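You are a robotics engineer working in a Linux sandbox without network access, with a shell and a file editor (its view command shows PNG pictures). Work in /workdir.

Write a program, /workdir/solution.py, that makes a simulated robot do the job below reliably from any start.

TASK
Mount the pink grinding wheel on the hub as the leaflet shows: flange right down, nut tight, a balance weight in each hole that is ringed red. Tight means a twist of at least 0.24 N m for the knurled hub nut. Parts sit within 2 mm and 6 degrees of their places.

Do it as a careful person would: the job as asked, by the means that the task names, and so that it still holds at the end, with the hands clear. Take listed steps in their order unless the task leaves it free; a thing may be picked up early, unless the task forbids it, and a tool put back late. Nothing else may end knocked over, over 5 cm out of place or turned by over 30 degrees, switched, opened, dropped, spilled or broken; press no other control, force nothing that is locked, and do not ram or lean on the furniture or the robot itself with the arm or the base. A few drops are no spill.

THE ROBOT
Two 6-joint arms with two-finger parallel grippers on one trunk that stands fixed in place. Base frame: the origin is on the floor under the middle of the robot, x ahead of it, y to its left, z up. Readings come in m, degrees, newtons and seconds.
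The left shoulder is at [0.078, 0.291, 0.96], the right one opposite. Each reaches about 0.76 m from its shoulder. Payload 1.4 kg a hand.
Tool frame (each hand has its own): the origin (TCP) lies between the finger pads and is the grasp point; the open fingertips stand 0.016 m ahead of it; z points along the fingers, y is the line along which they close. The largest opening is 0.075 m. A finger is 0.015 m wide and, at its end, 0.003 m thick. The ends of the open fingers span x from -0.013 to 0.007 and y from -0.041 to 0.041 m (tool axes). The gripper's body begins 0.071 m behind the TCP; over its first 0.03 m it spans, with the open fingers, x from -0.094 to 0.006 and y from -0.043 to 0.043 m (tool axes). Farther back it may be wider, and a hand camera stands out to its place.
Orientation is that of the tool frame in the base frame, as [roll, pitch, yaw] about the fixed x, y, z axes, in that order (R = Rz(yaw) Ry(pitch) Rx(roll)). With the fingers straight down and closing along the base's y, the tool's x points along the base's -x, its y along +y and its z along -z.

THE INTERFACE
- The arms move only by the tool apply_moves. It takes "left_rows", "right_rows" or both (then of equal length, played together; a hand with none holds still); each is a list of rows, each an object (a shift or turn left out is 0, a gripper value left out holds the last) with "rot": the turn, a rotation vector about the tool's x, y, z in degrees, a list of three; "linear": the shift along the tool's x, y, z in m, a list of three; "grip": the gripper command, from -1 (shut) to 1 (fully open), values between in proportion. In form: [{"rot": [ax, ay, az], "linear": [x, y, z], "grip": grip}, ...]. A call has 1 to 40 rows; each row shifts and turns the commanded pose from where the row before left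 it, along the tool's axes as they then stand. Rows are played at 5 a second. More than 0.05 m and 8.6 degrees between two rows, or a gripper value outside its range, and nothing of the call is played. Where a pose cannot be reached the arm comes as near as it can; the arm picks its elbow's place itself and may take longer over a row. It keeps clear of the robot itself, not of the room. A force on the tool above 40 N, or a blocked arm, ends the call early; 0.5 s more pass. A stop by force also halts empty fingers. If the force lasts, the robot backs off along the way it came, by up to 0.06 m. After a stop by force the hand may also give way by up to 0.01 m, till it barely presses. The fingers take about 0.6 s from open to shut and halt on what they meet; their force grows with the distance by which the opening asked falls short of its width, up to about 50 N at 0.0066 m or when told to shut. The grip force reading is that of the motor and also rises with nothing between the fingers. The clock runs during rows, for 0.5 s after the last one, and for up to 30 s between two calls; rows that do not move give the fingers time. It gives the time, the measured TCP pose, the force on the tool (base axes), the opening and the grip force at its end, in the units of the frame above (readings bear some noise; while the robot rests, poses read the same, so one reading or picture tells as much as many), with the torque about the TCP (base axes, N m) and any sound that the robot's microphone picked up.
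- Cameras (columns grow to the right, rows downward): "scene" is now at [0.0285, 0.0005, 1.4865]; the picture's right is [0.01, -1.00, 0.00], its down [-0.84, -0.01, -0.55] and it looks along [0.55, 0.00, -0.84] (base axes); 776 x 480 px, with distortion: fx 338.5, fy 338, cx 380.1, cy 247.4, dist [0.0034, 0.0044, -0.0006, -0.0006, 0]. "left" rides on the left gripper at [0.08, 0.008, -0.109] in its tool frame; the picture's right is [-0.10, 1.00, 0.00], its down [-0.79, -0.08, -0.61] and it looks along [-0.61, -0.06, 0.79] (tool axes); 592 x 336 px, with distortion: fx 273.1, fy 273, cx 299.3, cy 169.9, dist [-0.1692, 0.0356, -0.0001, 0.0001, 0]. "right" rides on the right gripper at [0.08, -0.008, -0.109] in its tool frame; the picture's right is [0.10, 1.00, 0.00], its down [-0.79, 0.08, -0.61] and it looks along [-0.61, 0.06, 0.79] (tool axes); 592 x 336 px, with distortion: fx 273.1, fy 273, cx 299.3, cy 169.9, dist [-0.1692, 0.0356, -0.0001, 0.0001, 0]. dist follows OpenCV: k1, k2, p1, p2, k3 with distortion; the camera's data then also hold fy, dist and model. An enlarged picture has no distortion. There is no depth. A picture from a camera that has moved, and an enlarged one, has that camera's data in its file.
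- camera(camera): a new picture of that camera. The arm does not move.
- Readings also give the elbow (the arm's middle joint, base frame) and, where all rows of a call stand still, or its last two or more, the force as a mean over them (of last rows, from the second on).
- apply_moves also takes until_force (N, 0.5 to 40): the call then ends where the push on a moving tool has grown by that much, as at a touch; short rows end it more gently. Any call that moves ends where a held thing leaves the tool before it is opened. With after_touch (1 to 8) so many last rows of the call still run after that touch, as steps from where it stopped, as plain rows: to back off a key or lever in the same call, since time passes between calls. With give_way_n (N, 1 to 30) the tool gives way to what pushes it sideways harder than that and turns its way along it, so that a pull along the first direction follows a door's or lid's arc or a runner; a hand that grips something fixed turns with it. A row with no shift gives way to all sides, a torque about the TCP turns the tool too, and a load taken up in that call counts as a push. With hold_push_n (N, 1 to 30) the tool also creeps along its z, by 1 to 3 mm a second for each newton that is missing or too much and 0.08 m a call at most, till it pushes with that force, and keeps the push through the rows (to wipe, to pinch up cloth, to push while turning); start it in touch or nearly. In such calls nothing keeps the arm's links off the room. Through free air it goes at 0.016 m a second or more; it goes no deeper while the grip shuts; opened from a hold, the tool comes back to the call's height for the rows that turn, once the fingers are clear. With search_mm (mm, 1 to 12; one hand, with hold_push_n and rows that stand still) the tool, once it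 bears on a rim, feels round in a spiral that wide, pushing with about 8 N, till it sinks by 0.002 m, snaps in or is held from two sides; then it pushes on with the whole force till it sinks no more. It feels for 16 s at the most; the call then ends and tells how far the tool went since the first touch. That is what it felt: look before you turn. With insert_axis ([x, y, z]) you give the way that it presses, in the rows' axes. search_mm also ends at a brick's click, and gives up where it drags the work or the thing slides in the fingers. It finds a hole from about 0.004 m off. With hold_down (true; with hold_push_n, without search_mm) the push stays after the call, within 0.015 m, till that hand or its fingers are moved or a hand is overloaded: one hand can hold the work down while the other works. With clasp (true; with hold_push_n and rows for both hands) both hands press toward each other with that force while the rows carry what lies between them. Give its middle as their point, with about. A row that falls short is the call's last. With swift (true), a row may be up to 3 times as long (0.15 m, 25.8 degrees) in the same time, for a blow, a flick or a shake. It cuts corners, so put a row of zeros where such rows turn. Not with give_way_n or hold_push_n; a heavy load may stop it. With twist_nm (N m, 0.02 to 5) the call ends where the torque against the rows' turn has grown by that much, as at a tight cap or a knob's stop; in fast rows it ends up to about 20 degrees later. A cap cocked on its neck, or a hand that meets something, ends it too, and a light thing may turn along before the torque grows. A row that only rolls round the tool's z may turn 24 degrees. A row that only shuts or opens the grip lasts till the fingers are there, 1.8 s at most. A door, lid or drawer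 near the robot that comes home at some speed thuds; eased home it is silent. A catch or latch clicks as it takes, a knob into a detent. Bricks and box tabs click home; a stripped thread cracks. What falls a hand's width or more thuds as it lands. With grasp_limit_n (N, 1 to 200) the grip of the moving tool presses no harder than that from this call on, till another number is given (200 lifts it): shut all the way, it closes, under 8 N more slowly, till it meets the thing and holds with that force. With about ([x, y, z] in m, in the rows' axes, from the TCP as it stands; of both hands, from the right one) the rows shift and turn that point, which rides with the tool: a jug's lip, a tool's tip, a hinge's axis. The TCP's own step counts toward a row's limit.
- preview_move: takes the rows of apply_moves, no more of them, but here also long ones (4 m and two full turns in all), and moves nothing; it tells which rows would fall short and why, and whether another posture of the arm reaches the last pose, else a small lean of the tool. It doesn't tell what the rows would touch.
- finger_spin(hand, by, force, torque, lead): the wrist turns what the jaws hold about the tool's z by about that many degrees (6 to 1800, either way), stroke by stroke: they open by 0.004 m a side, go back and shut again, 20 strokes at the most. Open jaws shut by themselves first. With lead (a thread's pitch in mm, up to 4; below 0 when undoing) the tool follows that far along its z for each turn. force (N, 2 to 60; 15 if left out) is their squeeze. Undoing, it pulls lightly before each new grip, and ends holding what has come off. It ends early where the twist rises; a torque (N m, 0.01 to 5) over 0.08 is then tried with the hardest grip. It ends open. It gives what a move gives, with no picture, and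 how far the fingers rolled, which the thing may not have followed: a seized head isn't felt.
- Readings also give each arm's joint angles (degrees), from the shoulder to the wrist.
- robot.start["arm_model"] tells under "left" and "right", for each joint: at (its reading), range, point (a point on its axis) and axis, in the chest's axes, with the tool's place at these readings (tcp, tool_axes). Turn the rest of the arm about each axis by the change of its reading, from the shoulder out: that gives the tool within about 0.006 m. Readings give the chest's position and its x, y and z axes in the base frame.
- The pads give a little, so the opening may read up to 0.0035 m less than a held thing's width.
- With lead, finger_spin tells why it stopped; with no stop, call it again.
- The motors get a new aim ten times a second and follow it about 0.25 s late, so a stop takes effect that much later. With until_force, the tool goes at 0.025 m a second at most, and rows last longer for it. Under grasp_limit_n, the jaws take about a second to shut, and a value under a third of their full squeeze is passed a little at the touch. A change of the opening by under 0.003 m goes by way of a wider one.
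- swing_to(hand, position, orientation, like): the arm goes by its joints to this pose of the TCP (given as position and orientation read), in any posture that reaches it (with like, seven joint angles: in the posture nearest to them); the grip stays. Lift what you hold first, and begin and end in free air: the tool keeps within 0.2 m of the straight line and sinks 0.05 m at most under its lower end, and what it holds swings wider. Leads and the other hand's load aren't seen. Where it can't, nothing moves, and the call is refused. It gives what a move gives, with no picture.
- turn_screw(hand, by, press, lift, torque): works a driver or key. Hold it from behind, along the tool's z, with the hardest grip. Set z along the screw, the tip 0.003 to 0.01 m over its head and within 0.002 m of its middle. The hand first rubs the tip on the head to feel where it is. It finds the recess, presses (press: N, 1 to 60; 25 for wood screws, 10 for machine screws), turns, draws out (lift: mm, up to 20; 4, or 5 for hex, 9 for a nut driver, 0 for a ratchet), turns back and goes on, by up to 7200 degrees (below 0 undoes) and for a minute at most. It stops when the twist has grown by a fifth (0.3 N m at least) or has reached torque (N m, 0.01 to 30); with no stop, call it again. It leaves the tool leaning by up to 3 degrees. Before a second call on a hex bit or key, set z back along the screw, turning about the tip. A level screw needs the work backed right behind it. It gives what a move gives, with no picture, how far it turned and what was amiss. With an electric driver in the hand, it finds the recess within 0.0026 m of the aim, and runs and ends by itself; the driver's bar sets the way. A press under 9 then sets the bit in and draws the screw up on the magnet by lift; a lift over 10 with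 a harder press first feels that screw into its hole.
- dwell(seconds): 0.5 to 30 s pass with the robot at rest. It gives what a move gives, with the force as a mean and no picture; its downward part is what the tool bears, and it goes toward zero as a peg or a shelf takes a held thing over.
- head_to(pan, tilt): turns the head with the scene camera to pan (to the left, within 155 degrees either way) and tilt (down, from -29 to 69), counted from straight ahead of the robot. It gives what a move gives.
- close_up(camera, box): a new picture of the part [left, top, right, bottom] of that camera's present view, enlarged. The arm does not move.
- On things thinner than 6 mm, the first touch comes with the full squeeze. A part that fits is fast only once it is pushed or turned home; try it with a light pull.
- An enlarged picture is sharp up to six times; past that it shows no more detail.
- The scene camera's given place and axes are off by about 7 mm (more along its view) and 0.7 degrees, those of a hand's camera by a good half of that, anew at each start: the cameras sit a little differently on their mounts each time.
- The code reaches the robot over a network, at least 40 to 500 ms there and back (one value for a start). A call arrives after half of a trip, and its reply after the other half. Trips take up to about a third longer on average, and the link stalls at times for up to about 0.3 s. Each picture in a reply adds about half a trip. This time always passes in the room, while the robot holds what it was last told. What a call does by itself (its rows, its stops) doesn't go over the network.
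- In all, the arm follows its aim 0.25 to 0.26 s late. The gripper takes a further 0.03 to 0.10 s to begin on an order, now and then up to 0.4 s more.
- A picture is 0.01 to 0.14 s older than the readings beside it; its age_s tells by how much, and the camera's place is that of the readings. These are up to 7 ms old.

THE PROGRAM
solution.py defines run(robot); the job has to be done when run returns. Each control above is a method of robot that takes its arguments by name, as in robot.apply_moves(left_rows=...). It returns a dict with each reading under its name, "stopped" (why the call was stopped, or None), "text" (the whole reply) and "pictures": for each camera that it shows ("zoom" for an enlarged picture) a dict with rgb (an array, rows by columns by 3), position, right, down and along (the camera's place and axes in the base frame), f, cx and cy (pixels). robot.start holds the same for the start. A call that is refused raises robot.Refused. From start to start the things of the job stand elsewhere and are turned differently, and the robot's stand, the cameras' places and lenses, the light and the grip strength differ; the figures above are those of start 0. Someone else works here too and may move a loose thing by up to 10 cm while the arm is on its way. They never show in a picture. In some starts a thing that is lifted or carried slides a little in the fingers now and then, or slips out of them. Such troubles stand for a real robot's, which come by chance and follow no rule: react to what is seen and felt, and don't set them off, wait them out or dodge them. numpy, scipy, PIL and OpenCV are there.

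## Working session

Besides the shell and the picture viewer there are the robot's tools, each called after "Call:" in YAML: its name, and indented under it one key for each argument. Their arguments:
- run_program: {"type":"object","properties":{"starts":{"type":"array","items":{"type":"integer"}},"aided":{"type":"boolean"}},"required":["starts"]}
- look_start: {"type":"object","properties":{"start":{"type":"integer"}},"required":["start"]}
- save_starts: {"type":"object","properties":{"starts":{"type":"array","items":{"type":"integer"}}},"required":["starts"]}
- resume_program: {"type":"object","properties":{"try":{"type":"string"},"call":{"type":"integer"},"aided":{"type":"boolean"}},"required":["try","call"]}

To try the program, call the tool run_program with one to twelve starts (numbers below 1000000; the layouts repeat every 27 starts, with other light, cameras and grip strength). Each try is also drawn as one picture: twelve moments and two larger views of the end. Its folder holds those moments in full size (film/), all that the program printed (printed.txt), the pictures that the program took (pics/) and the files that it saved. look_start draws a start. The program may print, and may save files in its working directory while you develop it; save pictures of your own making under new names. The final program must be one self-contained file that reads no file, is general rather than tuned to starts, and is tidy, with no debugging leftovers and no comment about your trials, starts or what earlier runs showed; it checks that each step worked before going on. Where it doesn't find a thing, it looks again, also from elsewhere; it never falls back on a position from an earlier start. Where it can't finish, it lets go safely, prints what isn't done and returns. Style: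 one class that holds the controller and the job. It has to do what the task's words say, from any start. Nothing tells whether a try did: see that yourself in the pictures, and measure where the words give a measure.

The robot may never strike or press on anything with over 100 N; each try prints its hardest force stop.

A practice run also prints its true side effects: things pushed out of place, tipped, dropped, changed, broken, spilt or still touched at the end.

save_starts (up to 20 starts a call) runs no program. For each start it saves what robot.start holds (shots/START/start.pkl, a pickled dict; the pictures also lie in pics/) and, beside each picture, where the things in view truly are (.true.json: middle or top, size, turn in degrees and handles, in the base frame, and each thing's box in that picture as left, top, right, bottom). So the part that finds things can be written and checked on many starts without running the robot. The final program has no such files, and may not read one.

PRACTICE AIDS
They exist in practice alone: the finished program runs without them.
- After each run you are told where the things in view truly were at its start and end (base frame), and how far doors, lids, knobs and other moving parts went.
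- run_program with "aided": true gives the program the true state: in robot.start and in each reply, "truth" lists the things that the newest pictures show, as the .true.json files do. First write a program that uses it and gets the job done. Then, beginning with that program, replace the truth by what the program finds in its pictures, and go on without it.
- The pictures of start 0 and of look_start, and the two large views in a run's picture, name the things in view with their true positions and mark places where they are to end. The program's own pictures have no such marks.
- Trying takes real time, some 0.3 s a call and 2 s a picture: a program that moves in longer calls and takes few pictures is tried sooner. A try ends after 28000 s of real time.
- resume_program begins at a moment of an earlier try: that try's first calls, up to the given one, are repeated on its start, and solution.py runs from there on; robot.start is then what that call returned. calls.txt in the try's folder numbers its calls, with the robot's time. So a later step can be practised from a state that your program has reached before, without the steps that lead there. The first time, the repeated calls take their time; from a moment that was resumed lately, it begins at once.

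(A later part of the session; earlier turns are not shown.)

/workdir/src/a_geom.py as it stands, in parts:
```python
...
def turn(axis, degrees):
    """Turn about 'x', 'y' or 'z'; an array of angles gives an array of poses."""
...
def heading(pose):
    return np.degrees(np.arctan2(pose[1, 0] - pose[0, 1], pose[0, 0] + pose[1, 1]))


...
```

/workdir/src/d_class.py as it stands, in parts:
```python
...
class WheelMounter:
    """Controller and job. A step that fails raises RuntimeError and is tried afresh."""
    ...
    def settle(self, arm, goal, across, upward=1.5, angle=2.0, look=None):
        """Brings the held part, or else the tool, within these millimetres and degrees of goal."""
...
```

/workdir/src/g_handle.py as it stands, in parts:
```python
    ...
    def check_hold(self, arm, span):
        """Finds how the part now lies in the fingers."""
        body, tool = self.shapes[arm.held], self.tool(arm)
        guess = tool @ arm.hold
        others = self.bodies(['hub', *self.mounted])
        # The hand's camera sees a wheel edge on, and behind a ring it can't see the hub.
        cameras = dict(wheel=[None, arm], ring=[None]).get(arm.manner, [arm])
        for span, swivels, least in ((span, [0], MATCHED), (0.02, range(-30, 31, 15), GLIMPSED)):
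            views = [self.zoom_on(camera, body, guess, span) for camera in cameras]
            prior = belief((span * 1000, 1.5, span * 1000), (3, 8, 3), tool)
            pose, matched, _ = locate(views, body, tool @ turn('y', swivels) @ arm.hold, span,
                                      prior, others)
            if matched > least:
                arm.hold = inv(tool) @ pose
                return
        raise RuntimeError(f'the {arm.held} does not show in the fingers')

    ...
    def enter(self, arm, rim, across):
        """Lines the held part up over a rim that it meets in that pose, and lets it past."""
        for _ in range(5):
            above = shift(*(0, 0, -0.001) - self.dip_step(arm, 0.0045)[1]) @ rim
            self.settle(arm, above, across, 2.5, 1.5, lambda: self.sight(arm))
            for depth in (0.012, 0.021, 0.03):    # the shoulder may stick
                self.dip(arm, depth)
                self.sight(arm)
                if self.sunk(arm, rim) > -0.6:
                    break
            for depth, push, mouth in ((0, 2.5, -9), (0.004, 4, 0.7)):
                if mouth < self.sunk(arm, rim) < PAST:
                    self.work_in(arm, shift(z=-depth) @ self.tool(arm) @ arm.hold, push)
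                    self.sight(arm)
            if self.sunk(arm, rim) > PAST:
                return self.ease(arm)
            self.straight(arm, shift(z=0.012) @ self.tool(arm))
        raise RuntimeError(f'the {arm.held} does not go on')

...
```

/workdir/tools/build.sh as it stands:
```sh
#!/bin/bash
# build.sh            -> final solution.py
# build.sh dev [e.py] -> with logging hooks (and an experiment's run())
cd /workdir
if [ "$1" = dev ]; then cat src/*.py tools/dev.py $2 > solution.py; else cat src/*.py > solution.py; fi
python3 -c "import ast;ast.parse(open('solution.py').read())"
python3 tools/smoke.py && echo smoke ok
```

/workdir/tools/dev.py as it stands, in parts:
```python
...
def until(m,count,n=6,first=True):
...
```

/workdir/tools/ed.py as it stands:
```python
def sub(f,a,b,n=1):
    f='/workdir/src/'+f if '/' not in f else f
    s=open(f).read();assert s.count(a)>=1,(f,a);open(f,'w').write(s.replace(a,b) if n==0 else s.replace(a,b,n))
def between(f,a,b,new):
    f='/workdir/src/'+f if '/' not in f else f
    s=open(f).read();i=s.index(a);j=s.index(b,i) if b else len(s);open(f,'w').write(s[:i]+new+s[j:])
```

```bash
cd /workdir && awk -F'[][ ]' '$2>=34 && $2<=160' runs/082_start181/log.txt | grep -v " fit " | cut -c1-175; for s in 177 185 175; do grep "PLAN wheel" runs/082_start$s/log.txt; done; sed -n 1,30p src/c_arm.py
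```

```text
[34 t50.2]     follow r 1 [-50.  -5.  84.  81.   0.  -0.] err [ 0.1  -0.03 -1.14  1.37  0.24 -0.17] bias [-0.4 -0.1 -0.1  0.  -0.1 -0.1] lag [0.6 1.7 1.3 0.8 1.3 1.1]
[35 t51.0] PLAN wheel 9.2 left lean 90 [-9. 47. 64. 69. -9. 89.] [-53.  59. 129. -85. -79.  79.] [467.46 148.87 801.  ]
[35 t51.0] PICK ['left', 'wheel', 'wheel', 0.02]
[36 t53.3]   grip (0.075,) 0.0749 0.0
[37 t59.1]     follow l 1 [-11.  23.  83.  74.  -9.  87.] err [-0.25  0.22 -0.86  0.29  0.04 -0.11] bias [ 0.1 -0.1 -0.3  0.1  0.2  0.1] lag [0.6 1.5 0.9 1.5 1.3 1.2]
[39 t60.8]   grip (0.044,) 0.0438 0.1
[40 t64.4]     follow l 3 [-10.  45.  61.  74.  -9.  89.] err [ 0.25 -0.49  0.97 -0.37  0.08  0.71] bias [ 0.  -0.  -0.5  0.2  0.2 -0.1] lag [0.5 1.6 1.  1.6 1.3 1.1]
[40 t64.4]   settle 0 calls, left [ 1.5 -2.1  0.6  0.1 -0.2  0.5]
[41 t66.8]     follow l 1 [-10.  46.  67.  67.  -9.  88.] err [-0.22 -0.25  0.6  -0.42  0.07 -0.23] bias [ 0.  -0.  -0.7  0.3  0.2 -0. ] lag [0.5 1.7 0.9 1.5 1.3 1. ]
[42 t68.8]     tap [ 0.26  0.    0.   -0.23  0.    0.  ] got [-0.02 -0.01 -0.02 -0.45 -0.05  0.02]
[43 t70.9]     tap [0.26 0.   0.   0.26 0.   0.  ] got [ 0.38  0.03 -0.06  0.52  0.04  0.02]
[43 t70.9]   settle 2 calls, left [ 0.8 -0.9 -0.4  0.1  0.1 -0.3]
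[44 t72.1]   grip (0,) 0.016 55.1
[45 t75.2]     follow l 2 [-9. 45. 56. 79. -9. 89.] err [ 0.22  0.52 -0.78  0.45  0.06  0.04] bias [ 0.  -0.2 -0.5  0.2  0.2 -0. ] lag [0.5 1.8 0.8 1.4 1.3 1. ]
[45 t75.2] PLACE ['left']
[46 t82.2]     follow l 2 [-54.  33. 135. -66. -79.  78.] err [-0.07 -0.79 -0.56  0.92 -0.16 -0.94] bias [ 0.1  0.1 -0.3 -0.2  0.2  0.3] lag [0.5 1.7 0.9 1.5 1.3 0.9]
[47 t84.4]     follow l 1 [-54.  41. 135. -72. -79.  79.] err [-0.14  0.26 -0.35  1.29  0.28 -0.12] bias [ 0.1  0.  -0.2 -0.5  0.2  0.4] lag [0.5 1.6 0.8 1.6 1.2 0.9]
[53 t84.4]   SIGHT from seat [ 5.5 -5.  78. ] axis [ 3.7 -0.7] yaw -37.2
[54 t88.4]     follow l 1 [-54.  45. 135. -74. -80.  76.] err [-0.18  0.4  -0.02 -0.5  -0.63  0.12] bias [ 0.1 -0.1 -0.2 -0.4  0.3  0.4] lag [0.5 1.6 0.8 1.6 1.2 0.9]
[57 t88.4]   SIGHT from seat [-0.4  3.7 58.8] axis [2.9 1.1] yaw 21.9
[58 t91.3]     tap [-0.27  0.    0.   -0.41  0.77  0.  ] got [-0.2  -0.15  0.05  0.64  0.76 -0.7 ]
[61 t91.3]   SIGHT from seat [ 0.5 -1.4 58.4] axis [3.1 1.4] yaw 32.4
[61 t91.3]   settle 11 calls, left [ 0.1  0.6  0.4  0.2 -0.4 -0. ]
[62 t94.3]     dip 0.012 got [ 0.03  2.14  0.01  0.38 -0.1   0.01] lead [ 0.16  1.78 -0.08 -1.01 -0.39  0.69]
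[65 t94.3]   SIGHT from seat [-1.7  1.9 45.6] axis [ 4.4 -0.9] yaw -39.0
[69 t96.0]   SIGHT from seat [-2.5  2.7 41.6] axis [ 5.1 -1.1] yaw -41.6
[70 t98.8]     follow l 1 [-54.  54. 132. -78. -80.  75.] err [-0.3   0.29 -0.07 -0.05 -0.18  0.06] bias [ 0.1 -0.2 -0.1 -0.4  0.3  0.4] lag [0.5 1.6 0.8 1.6 1.2 0.9]
[75 t98.8]   SIGHT from seat [ 0.9 -0.7 17.9] axis [4.  0.5] yaw 12.0
[76 t102.2]     follow l 1 [-54.  53. 128. -73. -85.  76.] err [ 0.11 -1.28  0.4  -0.51 -0.49  1.48] bias [ 0.1 -0.2 -0.2 -0.2  0.4  0.4] lag [0.5 1.6 0.9 1.7 1.1 0.9]
[79 t102.2]   SIGHT from seat [ 1.8  0.1 36.2] axis [ 2.3 -1.2] yaw -61.9
[80 t105.2]     follow l 1 [-54.  52. 126. -61. -85.  66.] err [ 0.11 -0.55 -0.25  1.28  0.02 -0.07] bias [ 0.1 -0.2 -0.2 -0.5  0.4  0.4] lag [0.5 1.6 0.9 1.6 1.1 0.9]
[83 t105.2]   SIGHT from seat [ 2.  -0.5 27. ] axis [ 2.8 -0.2] yaw -14.6
[84 t108.0]     follow l 1 [-54.  52. 125. -55. -85.  60.] err [ 0.07  0.34 -0.09  0.32  0.15  0.15] bias [ 0.1 -0.2 -0.1 -0.6  0.4  0.3] lag [0.5 1.6 0.9 1.5 1.1 0.9]
[87 t108.0]   SIGHT from seat [ 2.   0.1 18.1] axis [3.3 0.4] yaw 5.6
[88 t110.6]     follow l 1 [-54.  51. 125. -50. -84.  55.] err [ 0.   -0.69 -0.5   2.13  0.11 -1.99] bias [ 0.1  0.1 -0.1 -0.8  0.4  0.6] lag [0.5 1.5 0.9 1.5 1.1 0.9]
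[93 t110.6]   SIGHT from seat [ 2.3 -1.  20.3] axis [2.9 2.4] yaw 57.2
[94 t114.1]     follow l 1 [-54.  49. 128. -54. -82.  57.] err [-0.1   0.45 -0.41 -2.69 -1.42  1.39] bias [ 0.1 -0.   0.  -0.5  0.9  0.3] lag [0.5 1.5 0.9 1.3 1.3 0.7]
[99 t114.1]   SIGHT from seat [ 1.8 -2.6 19.6] axis [4.5 3.6] yaw 41.5
[100 t117.7]     follow l 1 [-53.  42. 139. -63. -71.  62.] err [-0.1  -0.34 -0.06  0.36  0.15 -0.36] bias [ 0.1  0.1  0.  -0.6  0.8  0.4] lag [0.5 1.5 0.9 1.4 1.3 0.8]
[103 t117.7]   SIGHT from seat [-1.5 -3.5 22. ] axis [8.9 4.9] yaw 31.4
[104 t120.8]     follow l 1 [-53.  44. 143. -74. -67.  69.] err [-0.18  0.23  0.14  0.1   0.79 -0.07] bias [ 0.2  0.  -0.  -0.7  0.6  0.4] lag [0.5 1.5 0.9 1.4 1.2 0.8]
[107 t120.8]   SIGHT from seat [ 0.1 -3.8 19.5] axis [9.5 3.5] yaw 18.7
[108 t123.6]     follow l 1 [-53.  47. 143. -79. -67.  72.] err [-0.15 -1.33  0.12  2.84  0.46 -1.62] bias [ 0.2  0.3 -0.  -1.   0.6  0.7] lag [0.5 1.6 0.9 1.4 1.2 0.8]
[111 t123.6]   SIGHT from seat [ 0.4 -3.2 19.8] axis [8.3 3. ] yaw 17.8
[112 t126.1]     follow l 1 [-53.  47. 143. -79. -67.  72.] err [ 0.06 -0.99 -0.04  2.42 -0.01 -0.11] bias [ 0.2  0.5 -0.  -1.1  0.6  0.7] lag [0.5 1.6 0.9 1.5 1.2 0.8]
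[115 t126.1]   SIGHT from seat [ 0.5 -3.1 19.2] axis [8.2 3. ] yaw 18.1
[116 t128.6]     follow l 1 [-53.  47. 143. -80. -67.  72.] err [ 0.22 -0.8   0.01  1.98  0.05 -0.06] bias [ 0.2  0.6 -0.  -1.3  0.6  0.7] lag [0.5 1.6 0.9 1.5 1.2 0.8]
[119 t128.6]   SIGHT from seat [ 0.3 -3.2 19.5] axis [8.2 3.1] yaw 19.7
[120 t130.7]     tap [ 0.    0.    0.   -0.64 -0.37  0.  ] got [-0.13 -0.09 -0.08  0.73 -0.02 -0.42]
[123 t130.7]   SIGHT from seat [ 0.3 -2.6 18. ] axis [8.4 3. ] yaw 17.5
[124 t133.2]     follow l 1 [-53.  47. 143. -79. -67.  71.] err [-0.18 -0.59 -0.02  2.05 -0.04 -0.24] bias [ 0.2  0.7 -0.  -1.5  0.6  0.7] lag [0.5 1.6 0.9 1.5 1.2 0.8]
[127 t133.2]   SIGHT from seat [ 0.4 -2.9 18.8] axis [8.1 3.6] yaw 26.9
[128 t135.7]     follow l 1 [-53.  47. 143. -79. -67.  71.] err [ 0.29 -0.55  0.    1.85 -0.   -0.1 ] bias [ 0.2  0.7 -0.  -1.7  0.6  0.7] lag [0.5 1.7 0.9 1.5 1.2 0.8]
[131 t135.7]   SIGHT from seat [ 0.5 -3.  18.6] axis [8.  3.8] yaw 28.4
[132 t138.2]     follow l 1 [-53.  47. 143. -79. -67.  71.] err [-0.18 -0.45  0.08  1.58  0.03 -0.07] bias [ 0.2  0.7 -0.  -1.8  0.6  0.7] lag [0.5 1.7 0.9 1.6 1.2 0.8]
[135 t138.2]   SIGHT from seat [ 0.5 -3.  18.7] axis [8.  3.8] yaw 29.2
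[136 t140.7]     follow l 1 [-53.  47. 143. -79. -67.  70.] err [ 0.08 -0.4  -0.03  1.56 -0.03 -0.63] bias [ 0.2  0.8 -0.  -2.   0.6  0.7] lag [0.5 1.7 0.9 1.6 1.2 0.8]
[139 t140.7]   SIGHT from seat [ 0.5 -3.  18.3] axis [7.8 4.4] yaw 37.1
[140 t143.4]     tap [ 0.2   0.12  0.21 -0.94  0.    0.  ] got [ 0.55  0.06  0.4   0.04  0.06 -0.05]
[143 t143.4]   SIGHT from seat [ 0.3  2.2 17.2] axis [8.  4.2] yaw 32.6
[144 t145.7]     follow l 1 [-52.  47. 143. -80. -67.  70.] err [-0.01 -0.08  0.09  0.5   0.03  0.08] bias [ 0.2  0.8 -0.  -2.   0.6  0.7] lag [0.5 1.7 0.9 1.6 1.2 0.8]
[147 t145.7]   SIGHT from seat [ 0.6  1.6 19.1] axis [7.5 4.9] yaw 43.6
[148 t145.7] TEXT apply_moves ["left hand out of reach, approached as far as the arm can: row 2 (row 2: the arm would meet the robot's body; short by 0.003 m and 1.0 degrees)"
[148 t147.4]   STOPPED at [-52.8  46.8 143.2 -79.8 -67.   70.1] F [0.0, 1.5, 0.5] rows 7 [[46.5, 142.8, -89.3], [46.5, 142.8, -85.4], [46.5, 142.8, -85.4]]
[149 t148.3]   RESYNC at [-52.4  46.7 143.3 -80.5 -66.9  70.3] cmd [-52.6  46.5 142.7 -84.9 -68.2  71.4] F [-0.4, -0.7, -1.1]
[149 t148.3]     tap [-0.15  0.04  0.   -0.37  0.46  0.  ] got [-0.31 -0.   -0.03 -0.24 -0.   -0.05]
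[152 t148.3]   SIGHT from seat [ 0.3 -0.9 20.2] axis [7.3 5.1] yaw 48.2
[153 t148.3] TEXT apply_moves ["left hand out of reach, approached as far as the arm can: row 2 (row 2: the arm would meet the robot's body; short by 0.015 m and 3.0 degrees)"
[153 t150.0]   STOPPED at [-52.4  47.2 143.3 -81.5 -67.   70.5] F [-1.5, -1.0, 0.2] rows 7 [[46.5, 142.8, -89.6], [46.5, 142.8, -85.6], [46.5, 142.8, -85.6]]
[154 t150.8]   RESYNC at [-52.4  47.2 143.3 -82.4 -66.9  70.8] cmd [-52.3  46.9 142.9 -86.6 -68.1  71.8] F [-1.6, 0.4, 0.1]
[154 t150.8]     tap [ 0.    0.23  0.   -0.3   0.22  0.  ] got [-0.    0.51  0.07 -1.93  0.    0.46]
[154 t150.8]   settle 88 calls, left [ 0.3  0.  -2.7  4.1 -4.2 -4.8]
[155 t150.8] TEXT apply_moves ["left hand out of reach, approached as far as the arm can: row 4 (row 4: the arm would meet the robot's body; short by 0.003 m and 0.0 degrees)"
[155 t152.2]   STOPPED at [-52.5  47.4 143.3 -83.  -66.9  70.8] F [-1.1, -1.3, 0.5] rows 8 [[49.6, 142.9, -86.6], [50.1, 142.9, -86.6], [50.1, 142.9, -86.6]]
[156 t153.1]   RESYNC at [-52.4  47.2 143.2 -82.7 -67.   70.8] cmd [-52.4  46.2 142.7 -86.6 -68.2  71.7] F [-0.4, 0.3, -4.3]
[156 t153.1]     dip 0.012 got [ 0.04 -0.02 -0.15 -0.33 -0.06 -0.05] lead [-0.11  0.14  0.15 -0.29  0.02  0.02]
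[159 t153.1]   SIGHT from seat [ 0.9 -1.6 22.6] axis [6.3 6. ] yaw 65.2
[160 t153.1] TEXT apply_moves ["left hand out of reach, approached as far as the arm can: row 8 (row 8: the arm would meet the robot's body; short by 0.003 m and 1.0 degrees)"
[160 t156.0]   STOPPED at [-52.6  47.3 143.3 -83.  -66.9  70.8] F [-1.1, 0.3, -0.7] rows 11 [[51.0, 142.7, -86.6], [51.5, 142.7, -86.6], [51.5, 142.7, -86.6]]
[35 t56.9] PLAN wheel 12.2 left lean 90 [  5.  23. 104.  54.  -4.  58.] [-53.  53. 122. -41. -86.  46.] [452.47 153.61 815.74]
[35 t49.8] PLAN wheel 12.4 left lean 90 [-2. 28. 98. 56. -8. 73.] [-53.  52. 119. -29. -87.  38.] [441.97 138.62 812.94]
[34 t55.7] PLAN wheel 5.6 left lean 90 [  6.  26.  98.  55.  -3. -57.] [-50.  62. 123. -82. -77.  80.] [466.54 150.83 808.17]

# ---------------------------------------------------------------- arm geometry
# Joints, in degrees: swing, shoulder, elbow, wrist pitch, wrist yaw, roll.

LOWEST = np.array([-140, -88, 30, -88, -88, -118])
HIGHEST = np.array([140, 118, 175, 88, 88, 118])
SHOULDER, UPPER_ARM, FOREARM, CRANK, WRIST = 0.02, 0.264, 0.245, 0.06, 0.074
HAND = shift(0.044, 0, 0.1663)
FINGER_CUTS = [(16.5, -8, 3), (4, -18, 5), (-6, -25, 6.6), (-20, -34, 12), (-32, -54, 17),
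               (-44, -74, 22), (-56, -94, 25), (-71, -94, 25)]    # z, least x, thickness (mm)
FOREARM_POINTS = np.linspace((0, 0, 0), (0, 0, -0.12), 4)    # within 4.5 cm of these
RAISE = np.array([0, -5, 1, 0, 0, 0])    # lifts the hand by about 4 cm
PEDESTAL = (-4.85, 0, 5, 0.86)    # the robot's own base plate, as a post: x, y, radius, top
BACKLASH = np.array([0.17, 0, 0, 0, 0.1, 0.07])    # the motors' play to either side
SOFTNESS = np.array([0.72, 0.72, 0.72, 5.7, 5.7, 5.7])    # degrees for a newton metre
ROUGHNESS = np.array([0.05, 0.13, 0.16, 0.04, 0.04, 0.5])    # scatter of the smallest steps


def forearm_end(arm, joints):
    return (shift(*arm.base) @ turn('z', joints[..., 0]) @ shift(SHOULDER)
            @ turn('y', joints[..., 1]) @ shift(z=UPPER_ARM)
            @ turn('y', joints[..., 2]) @ shift(-CRANK, 0, FOREARM))


def forward(arm, joints):
    return (forearm_end(arm, joints) @ turn('y', joints[..., 3]) @ shift(z=WRIST)
            @ turn('x', joints[..., 4]) @ turn('z', joints[..., 5]) @ HAND)


def inverse(arm, pose):
```

```bash
cd /workdir && awk -F'[][ ]' '$2>=45 && $2<=196' runs/082_start177/log.txt | grep -v " fit hub" | cut -c1-135 | head -100; echo; for r in runs/08[12]_* runs/07[012]_*; do n=$(awk '/PLACE/{p++} p==1 && /RELEASE/{exit} p==1 && /SIGHT/{n++} p==1 && /fit wheel q 0\.([0-3]|4[0-4])/{l++} END{print n, l+0}' $r/log.txt); echo "$n ${r#runs/} $(grep -m1 'PLAN wheel' $r/log.txt | cut -d']' -f3)"; done | sort -n | tail -24
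```

```text
[45 t86.4]     follow l 1 [-53.  39. 134. -60. -83.  69.] err [-0.13 -0.39  0.03  1.04 -0.81 -0.45] bias [ 0.1 -0.1  0.3 -0.7  0.   0.6
[48 t86.4]   fit wheel q 0.63 d [ 0.2  2.3 -0.3  0.   0.7  0. ] at [451.  157.4 892.9] tilt 2.9
[51 t86.4]   fit wheel q 0.63 d [-0.  -0.1  0.   0.1 -0.  -0. ] at [451.1 157.4 892.9] tilt 2.9
[51 t86.4]   SIGHT from seat [-1.5  3.8 83.4] axis [2.9 0.7] yaw -155.2
[52 t92.1]     follow l 1 [-53.  39. 130. -41. -83.  53.] err [ 0.01  0.02 -0.08  1.82 -0.16 -1.12] bias [ 0.1 -0.1  0.3 -1.1  0.   0.9
[55 t92.1]   fit wheel q 0.58 d [-0.2 -0.1  0.2 -0.   0.1  0. ] at [449.2 159.7 878.1] tilt 4.2
[55 t92.1]   SIGHT from seat [-3.3  6.1 68.7] axis [4.2 1.1] yaw -154.2
[56 t95.5]     follow l 1 [-53.  41. 128. -40. -83.  51.] err [ 0.02 -0.04 -0.06  0.31 -0.26 -0.67] bias [ 0.1 -0.1  0.3 -1.1  0.   1.1
[59 t95.5]   fit wheel q 0.57 d [ 0.   0.1 -0.1  0.  -0.2  0. ] at [453.2 154.9 869.1] tilt 3.5
[59 t95.5]   SIGHT from seat [ 0.7  1.3 59.7] axis [3.  2.5] yaw -153.6
[60 t98.9]     follow l 1 [-53.  41. 128. -38. -84.  50.] err [ 0.11 -0.18  0.43  0.83 -0.47 -0.21] bias [ 0.1 -0.1  0.3 -1.4  0.   1.2
[63 t98.9]   fit wheel q 0.55 d [ 0.2 -0.  -0.   0.   0.1 -0. ] at [452.  156.6 869.7] tilt 3.5
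[63 t98.9]   SIGHT from seat [-0.5  3.  60.2] axis [3.4 1.5] yaw -153.2
[64 t102.4]     follow l 1 [-53.  41. 128. -37. -84.  50.] err [ 0.15 -0.02  0.99 -2.32 -0.62  2.25] bias [ 0.1 -0.1  0.1 -1.2  0.   1.
[67 t102.4]   fit wheel q 0.52 d [-0.  -0.1 -0.   0.  -0.  -0. ] at [450.9 158.1 871.4] tilt 3.3
[67 t102.4]   SIGHT from seat [-1.7  4.5 62. ] axis [3.3 1.2] yaw -152.7
[68 t105.8]     follow l 1 [-52.  41. 126. -34. -85.  47.] err [ 0.15  0.17  0.33 -0.77 -0.38  0.74] bias [ 0.1 -0.1  0.  -1.   0.   0.
[71 t105.8]   fit wheel q 0.54 d [ 0.2  0.1 -0.1  0.   0.1 -0. ] at [452.  156.6 872.2] tilt 3.1
[71 t105.8]   SIGHT from seat [-0.5  3.  62.8] axis [3.  1.3] yaw -152.2
[72 t109.4]     tap [ 0.    1.13 -1.09  0.14  0.   -0.79] got [-0.08  0.66 -0.95  2.56 -0.07 -1.87]
[75 t109.4]   fit wheel q 0.51 d [-0.2  0.1 -0.  -0.1 -0.   0. ] at [451.9 156.5 868.4] tilt 3.4
[75 t109.4]   SIGHT from seat [-0.6  2.9 58.9] axis [3.3 1.1] yaw -151.7
[76 t112.8]     follow l 1 [-53.  42. 124. -30. -85.  44.] err [ 0.    0.25 -0.2   0.24  0.09 -0.14] bias [ 0.1 -0.1  0.1 -1.   0.   0.
[79 t112.8]   fit wheel q 0.53 d [-0.2 -0.2  0.1  0.  -0.1  0. ] at [454.1 153.6 868.3] tilt 3.1
[79 t112.8]   SIGHT from seat [ 1.6 -0.1 58.9] axis [2.8 2.1] yaw -151.9
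[80 t115.8]     tap [0.   0.   0.   0.14 0.   0.  ] got [ 0.17  0.32 -0.22  2.24 -0.06 -1.14]
[83 t115.8]   fit wheel q 0.52 d [ 0.3 -0.  -0.1  0.   0.1 -0. ] at [452.9 155.2 864.8] tilt 3.9
[83 t115.8]   SIGHT from seat [ 0.4  1.6 55.4] axis [3.8 1. ] yaw -151.6
[84 t119.5]     tap [ 0.   -0.63  0.    0.    0.   -0.73] got [ 0.12 -0.62  0.24 -0.88 -0.03  1.07]
[87 t119.5]   fit wheel q 0.52 d [ 0.1  0.1 -0.1  0.   0.  -0. ] at [453.9 153.9 868.3] tilt 3.5
[87 t119.5]   SIGHT from seat [ 1.4  0.3 58.9] axis [3.5 1.1] yaw -151.7
[88 t122.6]     tap [ 0.    0.    0.    0.    0.   -0.97] got [-0.17 -0.08  0.1  -1.84  0.02  0.71]
[91 t122.6]   fit wheel q 0.52 d [-0.1 -0.   0.1 -0.   0.   0. ] at [454.7 152.8 870.8] tilt 3.0
[91 t122.6]   SIGHT from seat [ 2.2 -0.8 61.4] axis [2.7 2. ] yaw -151.8
[92 t125.6]     tap [ 0.    0.    0.    1.16  0.   -1.15] got [ 0.07  0.26 -0.1  -0.44 -0.12  0.67]
[95 t125.6]   fit wheel q 0.52 d [-0.  -0.   0.   0.  -0.1 -0. ] at [454.6 153.  870.5] tilt 3.1
[95 t125.6]   SIGHT from seat [ 2.1 -0.6 61.1] axis [3.  1.7] yaw -151.9
[96 t128.9]     follow l 1 [-52.  42. 124. -28. -85.  43.] err [ 0.04 -0.1   0.05  1.24  0.1  -0.56] bias [ 0.1 -0.1  0.1 -1.2  0.   1.
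[99 t128.9]   fit wheel q 0.53 d [ 0.1  0.  -0.   0.   0.1 -0. ] at [454.  154.  868.3] tilt 3.4
[99 t128.9]   SIGHT from seat [ 1.5  0.4 58.9] axis [3.3 1.5] yaw -151.6
[99 t128.9]   settle 51 calls, left [-0.9 -1.2 -0.1 -0.2 -0.8  1.7]
[100 t132.8]     dip 0.012 got [-0.03  2.25 -0.32 -0.15 -0.01 -0.17] lead [-0.01  1.57  0.24 -0.95  1.22  0.61]
[103 t132.8]   fit wheel q 0.48 d [-0.1  0.  -0.   0.   0.  -0. ] at [452.4 156.8 856.4] tilt 4.5
[103 t132.8]   SIGHT from seat [-0.1  3.2 47. ] axis [4.5 0.2] yaw -151.5
[107 t135.6]   fit wheel q 0.49 d [ 0.  -0.1  0.  -0.  -0.   0. ] at [452.2 157.  855.9] tilt 4.6
[107 t135.6]   SIGHT from seat [-0.3  3.4 46.5] axis [4.5 0.1] yaw -151.4
[108 t139.4]     follow l 1 [-52.  51. 121. -32. -85.  42.] err [-0.2   0.88  0.47 -3.61 -0.04  3.53] bias [ 0.1 -0.5 -0.1 -1.2  0.   0
[111 t139.4]   fit wheel q 0.42 d [ 0.3 -0.4 -0.2  0.2  0.3 -0. ] at [453.8 155.9 825. ] tilt 4.1
[113 t139.4]   fit wheel q 0.43 d [ 5.  30.  -1.   0.7  0.7 15. ] at [454.  155.9 825. ] tilt 4.2
[113 t139.4]   SIGHT from seat [ 1.4  2.3 15.6] axis [4.1 1.4] yaw -166.4
[114 t144.1]     follow l 1 [-52.  49. 119. -24. -85.  35.] err [-0.04 -0.76 -0.76  3.    0.07 -2.26] bias [ 0.1 -0.2  0.1 -1.5  0.   1
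[117 t144.1]   fit wheel q 0.41 d [-0.4  0.1  0.2 -0.1 -0.2  0. ] at [456.4 152.1 831.3] tilt 4.0
[119 t144.1]   fit wheel q 0.43 d [ 4.2 30.6 -1.2  2.1  1.4 44.9] at [456.4 152.1 831.3] tilt 4.0
[119 t144.1]   SIGHT from seat [ 3.9 -1.5 21.9] axis [3.4 2.8] yaw -150.9
[120 t148.5]     follow l 1 [-52.  49. 119. -24. -85.  36.] err [ 0.11  0.06  0.05 -2.6   0.02  2.21] bias [ 0.1 -0.2  0.1 -1.4  0.   0
[123 t148.5]   fit wheel q 0.42 d [ 0.1 -0.  -0.   0.1  0.  -0. ] at [456.5 152.2 831.3] tilt 4.0
[125 t148.5]   fit wheel q 0.42 d [ 4.6 30.3 -1.4  1.3  1.2 29.9] at [456.5 152.2 831.3] tilt 4.1
[125 t148.5]   SIGHT from seat [ 4.  -1.4 21.8] axis [3.5 2.8] yaw -151.0
[126 t153.0]     follow l 1 [-52.  49. 120. -25. -85.  36.] err [-0.03 -0.09  0.14 -2.66  0.02  2.29] bias [ 0.1 -0.2  0.1 -1.2  0.   0
[129 t153.0]   fit wheel q 0.44 d [ 0.   0.1 -0.1  0.   0.  -0. ] at [456.6 152.2 831.4] tilt 4.0
[131 t153.0]   fit wheel q 0.43 d [ 4.4 30.5 -1.3  2.2  1.6 44.9] at [456.5 152.3 831.5] tilt 4.1
[131 t153.0]   SIGHT from seat [ 4.  -1.3 22.1] axis [3.6 2.7] yaw -135.8
[132 t157.8]     follow l 1 [-53.  44. 125. -31. -81.  41.] err [-0.4   0.17 -0.12 -2.86 -2.63  2.25] bias [ 0.1 -0.2  0.2 -0.8  0.6  0
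[135 t157.8]   fit wheel q 0.39 d [-2.5  1.2 -1.3  0.8  1.  -0.3] at [454.4 152.  834.3] tilt 7.8
[137 t157.8]   fit wheel q 0.40 d [ 3.8 31.2 -5.4  3.5  3.9 29.4] at [454.7 152.1 833.7] tilt 7.7
[137 t157.8]   SIGHT from seat [ 2.2 -1.5 24.3] axis [6.2 5.3] yaw -139.5
[138 t162.4]     follow l 1 [-53.  43. 128. -36. -78.  44.] err [-0.03 -0.21 -0.12  1.32  0.49 -1.1 ] bias [ 0.1 -0.2  0.2 -1.1  0.4  0
[141 t162.4]   fit wheel q 0.48 d [ 2.7 -1.7  1.7 -1.2 -1.6  0.3] at [455.7 151.2 830.1] tilt 8.4
[141 t162.4]   SIGHT from seat [ 3.2 -2.4 20.6] axis [7.3 4.7] yaw -141.8
[142 t166.0]     follow l 1 [-53.  43. 132. -43. -76.  49.] err [ 0.08  0.19  0.34 -0.67  0.22  0.29] bias [ 0.1 -0.2  0.1 -0.9  0.3  0
[145 t166.0]   fit wheel q 0.50 d [-0.5  0.2  0.  -0.1  0.   0. ] at [452.4 153.1 827.6] tilt 9.4
[145 t166.0]   SIGHT from seat [-0.2 -0.6 18.1] axis [8.4 4.8] yaw -143.7
[146 t169.7]     follow l 1 [-53.  44. 134. -52. -76.  54.] err [-0.11  0.2   0.05 -0.41 -0.13  0.17] bias [ 0.1 -0.3  0.1 -0.8  0.3  0
[149 t169.7]   fit wheel q 0.48 d [ 0.1  0.1 -0.2  0.1  0.2 -0. ] at [452.2 153.9 829. ] tilt 8.3
[149 t169.7]   SIGHT from seat [-0.3  0.3 19.6] axis [7.5 4.3] yaw -144.6
[150 t173.4]     follow l 1 [-53.  45. 134. -57. -76.  58.] err [ 0.08 -0.59 -0.11  0.8  -0.13 -0.4 ] bias [ 0.1 -0.1  0.1 -1.   0.3  0
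[153 t173.4]   fit wheel q 0.49 d [-0.1  0.1  0.  -0.2 -0.1  0. ] at [453.3 152.8 833.2] tilt 7.5
[153 t173.4]   SIGHT from seat [ 0.8 -0.8 23.7] axis [6.5 4.4] yaw -144.9
[154 t177.0]     follow l 1 [-53.  46. 135. -62. -75.  60.] err [-0.1  -0.2  -0.06  1.09  0.33 -0.58] bias [ 0.1 -0.1  0.2 -1.3  0.2  0
[157 t177.0]   fit wheel q 0.49 d [-0.1 -0.   0.  -0.   0.   0. ] at [453.6 151.7 828.3] tilt 7.5
[157 t177.0]   SIGHT from seat [ 1.1 -2.  18.9] axis [6.8 3.8] yaw -146.0
[158 t180.6]     follow l 1 [-53.  47. 136. -68. -75.  64.] err [ 0.01 -0.45  0.29 -0.69 -0.08  0.39] bias [ 0.1  0.   0.1 -1.1  0.2  0
[161 t180.6]   fit wheel q 0.51 d [ 0.4  0.  -0.3  0.   0.1 -0. ] at [453.8 152.2 832.2] tilt 6.6
[161 t180.6]   SIGHT from seat [ 1.2 -1.4 22.8] axis [5.7 4. ] yaw -146.4
[162 t184.0]     follow l 1 [-53.  49. 136. -71. -75.  66.] err [ 0.06  0.1   0.    0.06  0.02 -0.03] bias [ 0.1  0.   0.1 -1.1  0.2  0
[165 t184.0]   fit wheel q 0.49 d [-0.1 -0.1  0.1 -0.  -0.1  0. ] at [452.6 153.5 828.1] tilt 6.3
[165 t184.0]   SIGHT from seat [ 0.1 -0.1 18.7] axis [5.8 3.2] yaw -146.6
[166 t187.5]     follow l 1 [-53.  49. 136. -74. -75.  68.] err [-0.04 -0.06  0.14 -0.17 -0.07  0.08] bias [ 0.1  0.   0.1 -1.1  0.2  0
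[169 t187.5]   fit wheel q 0.51 d [-0.2 -0.   0.1 -0.  -0.1  0. ] at [452.9 153.2 829.6] tilt 5.8
[169 t187.5]   SIGHT from seat [ 0.4 -0.4 20.1] axis [5.2 3.2] yaw -146.7
[170 t190.9]     follow l 1 [-53.  50. 136. -75. -74.  69.] err [-0.1  -0.43 -0.03  1.13  0.43 -0.72] bias [ 0.1  0.   0.1 -1.3  0.1  0
[173 t190.9]   fit wheel q 0.52 d [ 0.2  0.1 -0.2  0.1  0.2 -0. ] at [455.  149.8 829.4] tilt 5.9
[173 t190.9]   SIGHT from seat [ 2.4 -3.8 19.9] axis [5.3 3.3] yaw -147.7
[174 t194.6]     tap [ 0.    0.33  0.43 -1.03 -0.26  0.  ] got [-0.09  0.4   0.51 -2.15 -0.58  0.45]
[177 t194.6]   fit wheel q 0.52 d [ 0. -0. -0. -0. -0.  0.] at [452.8 153.3 830.2] tilt 5.6
[177 t194.6]   SIGHT from seat [ 0.3 -0.3 20.7] axis [4.6 3.9] yaw -147.1
[178 t198.1]     follow l 1 [-53.  51. 137. -78. -74.  70.] err [ 0.08 -0.2   0.06  0.02  0.2  -0.08] bias [ 0.1  0.1  0.1 -1.3  0.   0
[181 t198.1]   fit wheel q 0.55 d [-0.2  0.   0.2 -0.  -0.1  0. ] at [453.9 151.  830. ] tilt 5.5
[181 t198.1]   SIGHT from seat [ 1.4 -2.7 20.6] axis [4.9 3.4] yaw -147.9
[182 t201.7]     tap [ 0.    0.45  0.   -0.48 -0.23  0.  ] got [ 0.21  0.54 -0.04 -0.69 -0.48 -0.05]

12 0 081_start169  [-56.  63. 111. -76. -73.  76.
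12 0 081_start173  [-53.  58. 130. -81. -79.  72.
12 0 082_start178  [-54.  65. 109. -75. -68.  83.
13 0 070_start118  [-63.  69.  96. -71. -66.  84.
13 0 070_start123  [-53.  59. 128. -84. -80.  78.
13 0 072_start141  [-54.  66. 107. -73. -69.  86.
13 0 072_start149  [-56.  62. 117. -80. -74. -97.
13 0 081_start170  [ 57.  66. 104. -72.  65. -80.
13 0 082_start183  [-53.  63. 115. -81. -75.  84.
13 1 070_start119  [-52.  58. 129. -77. -80.  69.
14 0 070_start121  [-50.  61. 126. -80. -75.  78.
14 0 072_start144  [-55.  65. 110. -78. -70.  82.
14 0 082_start179  [-47.  62. 118. -80. -75.  79.
15 0 070_start114  [-54.  66. 108. -73. -67.  86.
15 0 070_start120  [ 61.  68.  97. -67.  64. -80.
15 0 071_start127  [-52.  59. 130. -86. -80.  79.
16 0 071_start125  [-46.  61. 120. -80. -75.  78.
17 0 081_start168  [-54.  65. 109. -74. -67.  85.
18 0 081_start166  [ -53.   61.  123.  -83.  -76. -105.
19 0 072_start138  [-54.  57. 130. -83. -81.  74.
22 11 082_start185  [-53.  52. 119. -29. -87.  38.
35 0 071_start131  [-52.  52. 118. -24. -86.  36.
36 10 082_start177  [-53.  53. 122. -41. -86.  46.
66 3 082_start181  [-53.  59. 129. -85. -79.  79.
```

```bash
cd /workdir && cat > /tmp/ed5.py <<'EOF'
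exec(open('tools/ed.py').read())
sub('g_handle.py',"""                arm.hold = inv(tool) @ pose
""","""                unseen = 0 if body['mark'] else heading(inv(guess) @ pose)    # a round part's turn
                arm.hold = inv(tool) @ pose @ turn('z', -unseen)
""")
sub('g_handle.py',"""        for _ in range(5):
            above =""","""        angle = (2, 2, 10) if arm.held == 'wheel' else 1.5
        for _ in range(5):
            above =""")
sub('g_handle.py',"self.settle(arm, above, across, 2.5, 1.5, lambda","self.settle(arm, above, across, 2.5, angle, lambda")
EOF
python /tmp/ed5.py; awk 'length>100' src/*; cat > /tmp/e.py <<'EOF'
def run(robot):
    until(WheelMounter(robot),1,5,first=False)
EOF
tools/build.sh dev /tmp/e.py
```

```text
smoke ok
```

Call:
run_program:
  starts: [177,181,185,131,138,168,120,125]

```text
start 177: the program ran to its end; ended at 201 s after 147 calls; force stops 0; side effects: none; picture: runs/083_start177/film.png
truly, at the start (base frame, m): pink grinding wheel middle [0.391, 0.361, 0.814], turned -50.0 degrees; wheel flange middle [0.575, 0.124, 0.751], turned -65.0 degrees; balance weight middle [0.36, 0.053, 0.751], turned -95.0 degrees; balance weight middle [0.45, -0.079, 0.751], turned -148.0 degrees; knurled hub nut middle [0.359, 0.102, 0.748], turned -161.0 degrees; small beech block middle [0.392, -0.06, 0.751], turned -90.0 degrees; wheel cradle middle [0.391, 0.361, 0.762], turned -50.0 degrees
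truly, at the end (base frame, m): pink grinding wheel middle [0.452, 0.15, 0.81], turned -68.0 degrees; wheel flange middle [0.575, 0.124, 0.751], turned -65.0 degrees; balance weight middle [0.36, 0.053, 0.751], turned -95.0 degrees; balance weight middle [0.45, -0.079, 0.751], turned -148.0 degrees; knurled hub nut middle [0.359, 0.102, 0.748], turned -161.0 degrees; wheel cradle middle [0.391, 0.362, 0.762], turned -50.0 degrees
['wheel']

start 181: the program ran to its end; ended at 155 s after 150 calls; force stops 0; side effects: none; picture: runs/083_start181/film.png
truly, at the start (base frame, m): pink grinding wheel middle [0.52, 0.285, 0.814], turned -95.0 degrees; wheel flange middle [0.539, 0.006, 0.751], turned -152.0 degrees; balance weight middle [0.32, -0.058, 0.751], turned 33.0 degrees; balance weight middle [0.44, -0.074, 0.751], turned 21.0 degrees; knurled hub nut middle [0.291, 0.145, 0.748], turned 133.0 degrees; small beech block middle [0.392, -0.06, 0.751], turned -90.0 degrees; wheel cradle middle [0.52, 0.285, 0.762], turned -95.0 degrees
truly, at the end (base frame, m): pink grinding wheel middle [0.452, 0.15, 0.81], turned -72.0 degrees; wheel flange middle [0.539, 0.006, 0.751], turned -152.0 degrees; balance weight middle [0.32, -0.058, 0.751], turned 33.0 degrees; balance weight middle [0.44, -0.074, 0.751], turned 21.0 degrees; knurled hub nut middle [0.291, 0.145, 0.748], turned 133.0 degrees
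['wheel']

start 185: the program ran to its end; ended at 164 s after 151 calls; force stops 0; side effects: none; picture: runs/083_start185/film.png
truly, at the start (base frame, m): pink grinding wheel middle [0.419, 0.337, 0.814], turned -73.0 degrees; wheel flange middle [0.574, 0.03, 0.751], turned 23.0 degrees; balance weight middle [0.347, 0.013, 0.751], turned 155.0 degrees; balance weight middle [0.448, -0.102, 0.751], turned -112.0 degrees; knurled hub nut middle [0.299, 0.194, 0.748], turned 128.0 degrees; small beech block middle [0.392, -0.06, 0.751], turned -90.0 degrees; wheel cradle middle [0.419, 0.337, 0.762], turned -73.0 degrees
truly, at the end (base frame, m): pink grinding wheel middle [0.452, 0.15, 0.81], turned -70.0 degrees; wheel flange middle [0.574, 0.03, 0.751], turned 23.0 degrees; balance weight middle [0.347, 0.013, 0.751], turned 155.0 degrees; balance weight middle [0.448, -0.102, 0.751], turned -112.0 degrees; knurled hub nut middle [0.299, 0.194, 0.748], turned 128.0 degrees; wheel cradle middle [0.419, 0.337, 0.762], turned -73.0 degrees
['wheel']

start 131: the program ran to its end; ended at 142 s after 116 calls; force stops 0; side effects: none; picture: runs/083_start131/film.png
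truly, at the start (base frame, m): pink grinding wheel middle [0.419, 0.337, 0.814], turned -73.0 degrees; wheel flange middle [0.574, 0.03, 0.751], turned 23.0 degrees; balance weight middle [0.347, 0.013, 0.751], turned 155.0 degrees; balance weight middle [0.448, -0.102, 0.751], turned -112.0 degrees; knurled hub nut middle [0.299, 0.194, 0.748], turned 128.0 degrees; small beech block middle [0.392, -0.06, 0.751], turned -90.0 degrees; wheel cradle middle [0.419, 0.337, 0.762], turned -73.0 degrees
truly, at the end (base frame, m): pink grinding wheel middle [0.452, 0.15, 0.81], turned -68.0 degrees; wheel flange middle [0.574, 0.03, 0.751], turned 23.0 degrees; balance weight middle [0.347, 0.013, 0.751], turned 155.0 degrees; balance weight middle [0.448, -0.102, 0.751], turned -112.0 degrees; knurled hub nut middle [0.299, 0.194, 0.748], turned 128.0 degrees; wheel cradle middle [0.419, 0.338, 0.762], turned -73.0 degrees
['wheel']

start 138: the program ran to its end; ended at 133 s after 119 calls; force stops 0; side effects: none; picture: runs/083_start138/film.png
truly, at the start (base frame, m): pink grinding wheel middle [0.438, 0.369, 0.814], turned -112.0 degrees; wheel flange middle [0.492, -0.018, 0.751], turned -120.0 degrees; balance weight middle [0.405, 0.004, 0.751], turned 131.0 degrees; balance weight middle [0.475, -0.126, 0.751], turned 36.0 degrees; knurled hub nut middle [0.267, 0.153, 0.748], turned -83.0 degrees; wheel cradle middle [0.438, 0.369, 0.762], turned -112.0 degrees; small beech block middle [0.392, -0.06, 0.751], turned -90.0 degrees; leaflet middle [0.669, 0.239, 0.873], turned -91.0 degrees
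truly, at the end (base frame, m): pink grinding wheel middle [0.452, 0.15, 0.81], turned 117.0 degrees; wheel flange middle [0.492, -0.018, 0.751], turned -120.0 degrees; balance weight middle [0.405, 0.004, 0.751], turned 131.0 degrees; balance weight middle [0.475, -0.126, 0.751], turned 36.0 degrees; knurled hub nut middle [0.267, 0.153, 0.748], turned -83.0 degrees; wheel cradle middle [0.439, 0.369, 0.762], turned -112.0 degrees
['wheel']

start 168: the program ran to its end; ended at 186 s after 134 calls; force stops 0; side effects: none; picture: runs/083_start168/film.png
truly, at the start (base frame, m): pink grinding wheel middle [0.538, 0.259, 0.814], turned -76.0 degrees; wheel flange middle [0.597, -0.054, 0.751], turned -71.0 degrees; balance weight middle [0.434, -0.084, 0.751], turned -133.0 degrees; balance weight middle [0.518, -0.189, 0.751], turned -72.0 degrees; knurled hub nut middle [0.375, 0.043, 0.748], turned -162.0 degrees; small beech block middle [0.442, -0.16, 0.751], turned -90.0 degrees; wheel cradle middle [0.538, 0.259, 0.762], turned -76.0 degrees
truly, at the end (base frame, m): pink grinding wheel middle [0.502, 0.05, 0.81], turned 65.0 degrees; wheel flange middle [0.597, -0.054, 0.751], turned -71.0 degrees; balance weight middle [0.434, -0.084, 0.751], turned -133.0 degrees; balance weight middle [0.518, -0.189, 0.751], turned -72.0 degrees; knurled hub nut middle [0.375, 0.043, 0.748], turned -162.0 degrees
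['wheel']

start 120: the program ran to its end; ended at 152 s after 108 calls; force stops 0; side effects: none; picture: runs/083_start120/film.png
truly, at the start (base frame, m): pink grinding wheel middle [0.561, 0.197, 0.814], turned -106.0 degrees; wheel flange middle [0.542, -0.151, 0.751], turned 163.0 degrees; balance weight middle [0.336, -0.059, 0.751], turned 176.0 degrees; balance weight middle [0.42, -0.224, 0.751], turned 115.0 degrees; knurled hub nut middle [0.329, -0.037, 0.748], turned -75.0 degrees; small beech block middle [0.442, -0.16, 0.751], turned -90.0 degrees; wheel cradle middle [0.561, 0.197, 0.762], turned -106.0 degrees
truly, at the end (base frame, m): pink grinding wheel middle [0.502, 0.05, 0.81], turned -147.0 degrees; wheel flange middle [0.542, -0.151, 0.751], turned 163.0 degrees; balance weight middle [0.336, -0.059, 0.751], turned 176.0 degrees; balance weight middle [0.42, -0.224, 0.751], turned 115.0 degrees; knurled hub nut middle [0.329, -0.037, 0.748], turned -75.0 degrees
['wheel']

start 125: the program ran to its end; ended at 189 s after 150 calls; force stops 0; side effects: none; picture: runs/083_start125/film.png
truly, at the start (base frame, m): pink grinding wheel middle [0.568, 0.292, 0.814], turned -99.0 degrees; wheel flange middle [0.611, 0.071, 0.751], turned 52.0 degrees; balance weight middle [0.36, -0.04, 0.751], turned 88.0 degrees; balance weight middle [0.392, -0.061, 0.751], turned -75.0 degrees; knurled hub nut middle [0.501, -0.038, 0.748], turned -153.0 degrees; small beech block middle [0.442, -0.06, 0.751], turned -90.0 degrees; wheel cradle middle [0.568, 0.292, 0.762], turned -99.0 degrees
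truly, at the end (base frame, m): pink grinding wheel middle [0.502, 0.15, 0.81], turned -86.0 degrees; wheel flange middle [0.611, 0.071, 0.751], turned 52.0 degrees; balance weight middle [0.36, -0.04, 0.751], turned 88.0 degrees; balance weight middle [0.392, -0.061, 0.751], turned -75.0 degrees; knurled hub nut middle [0.501, -0.038, 0.748], turned -153.0 degrees
['wheel']
```

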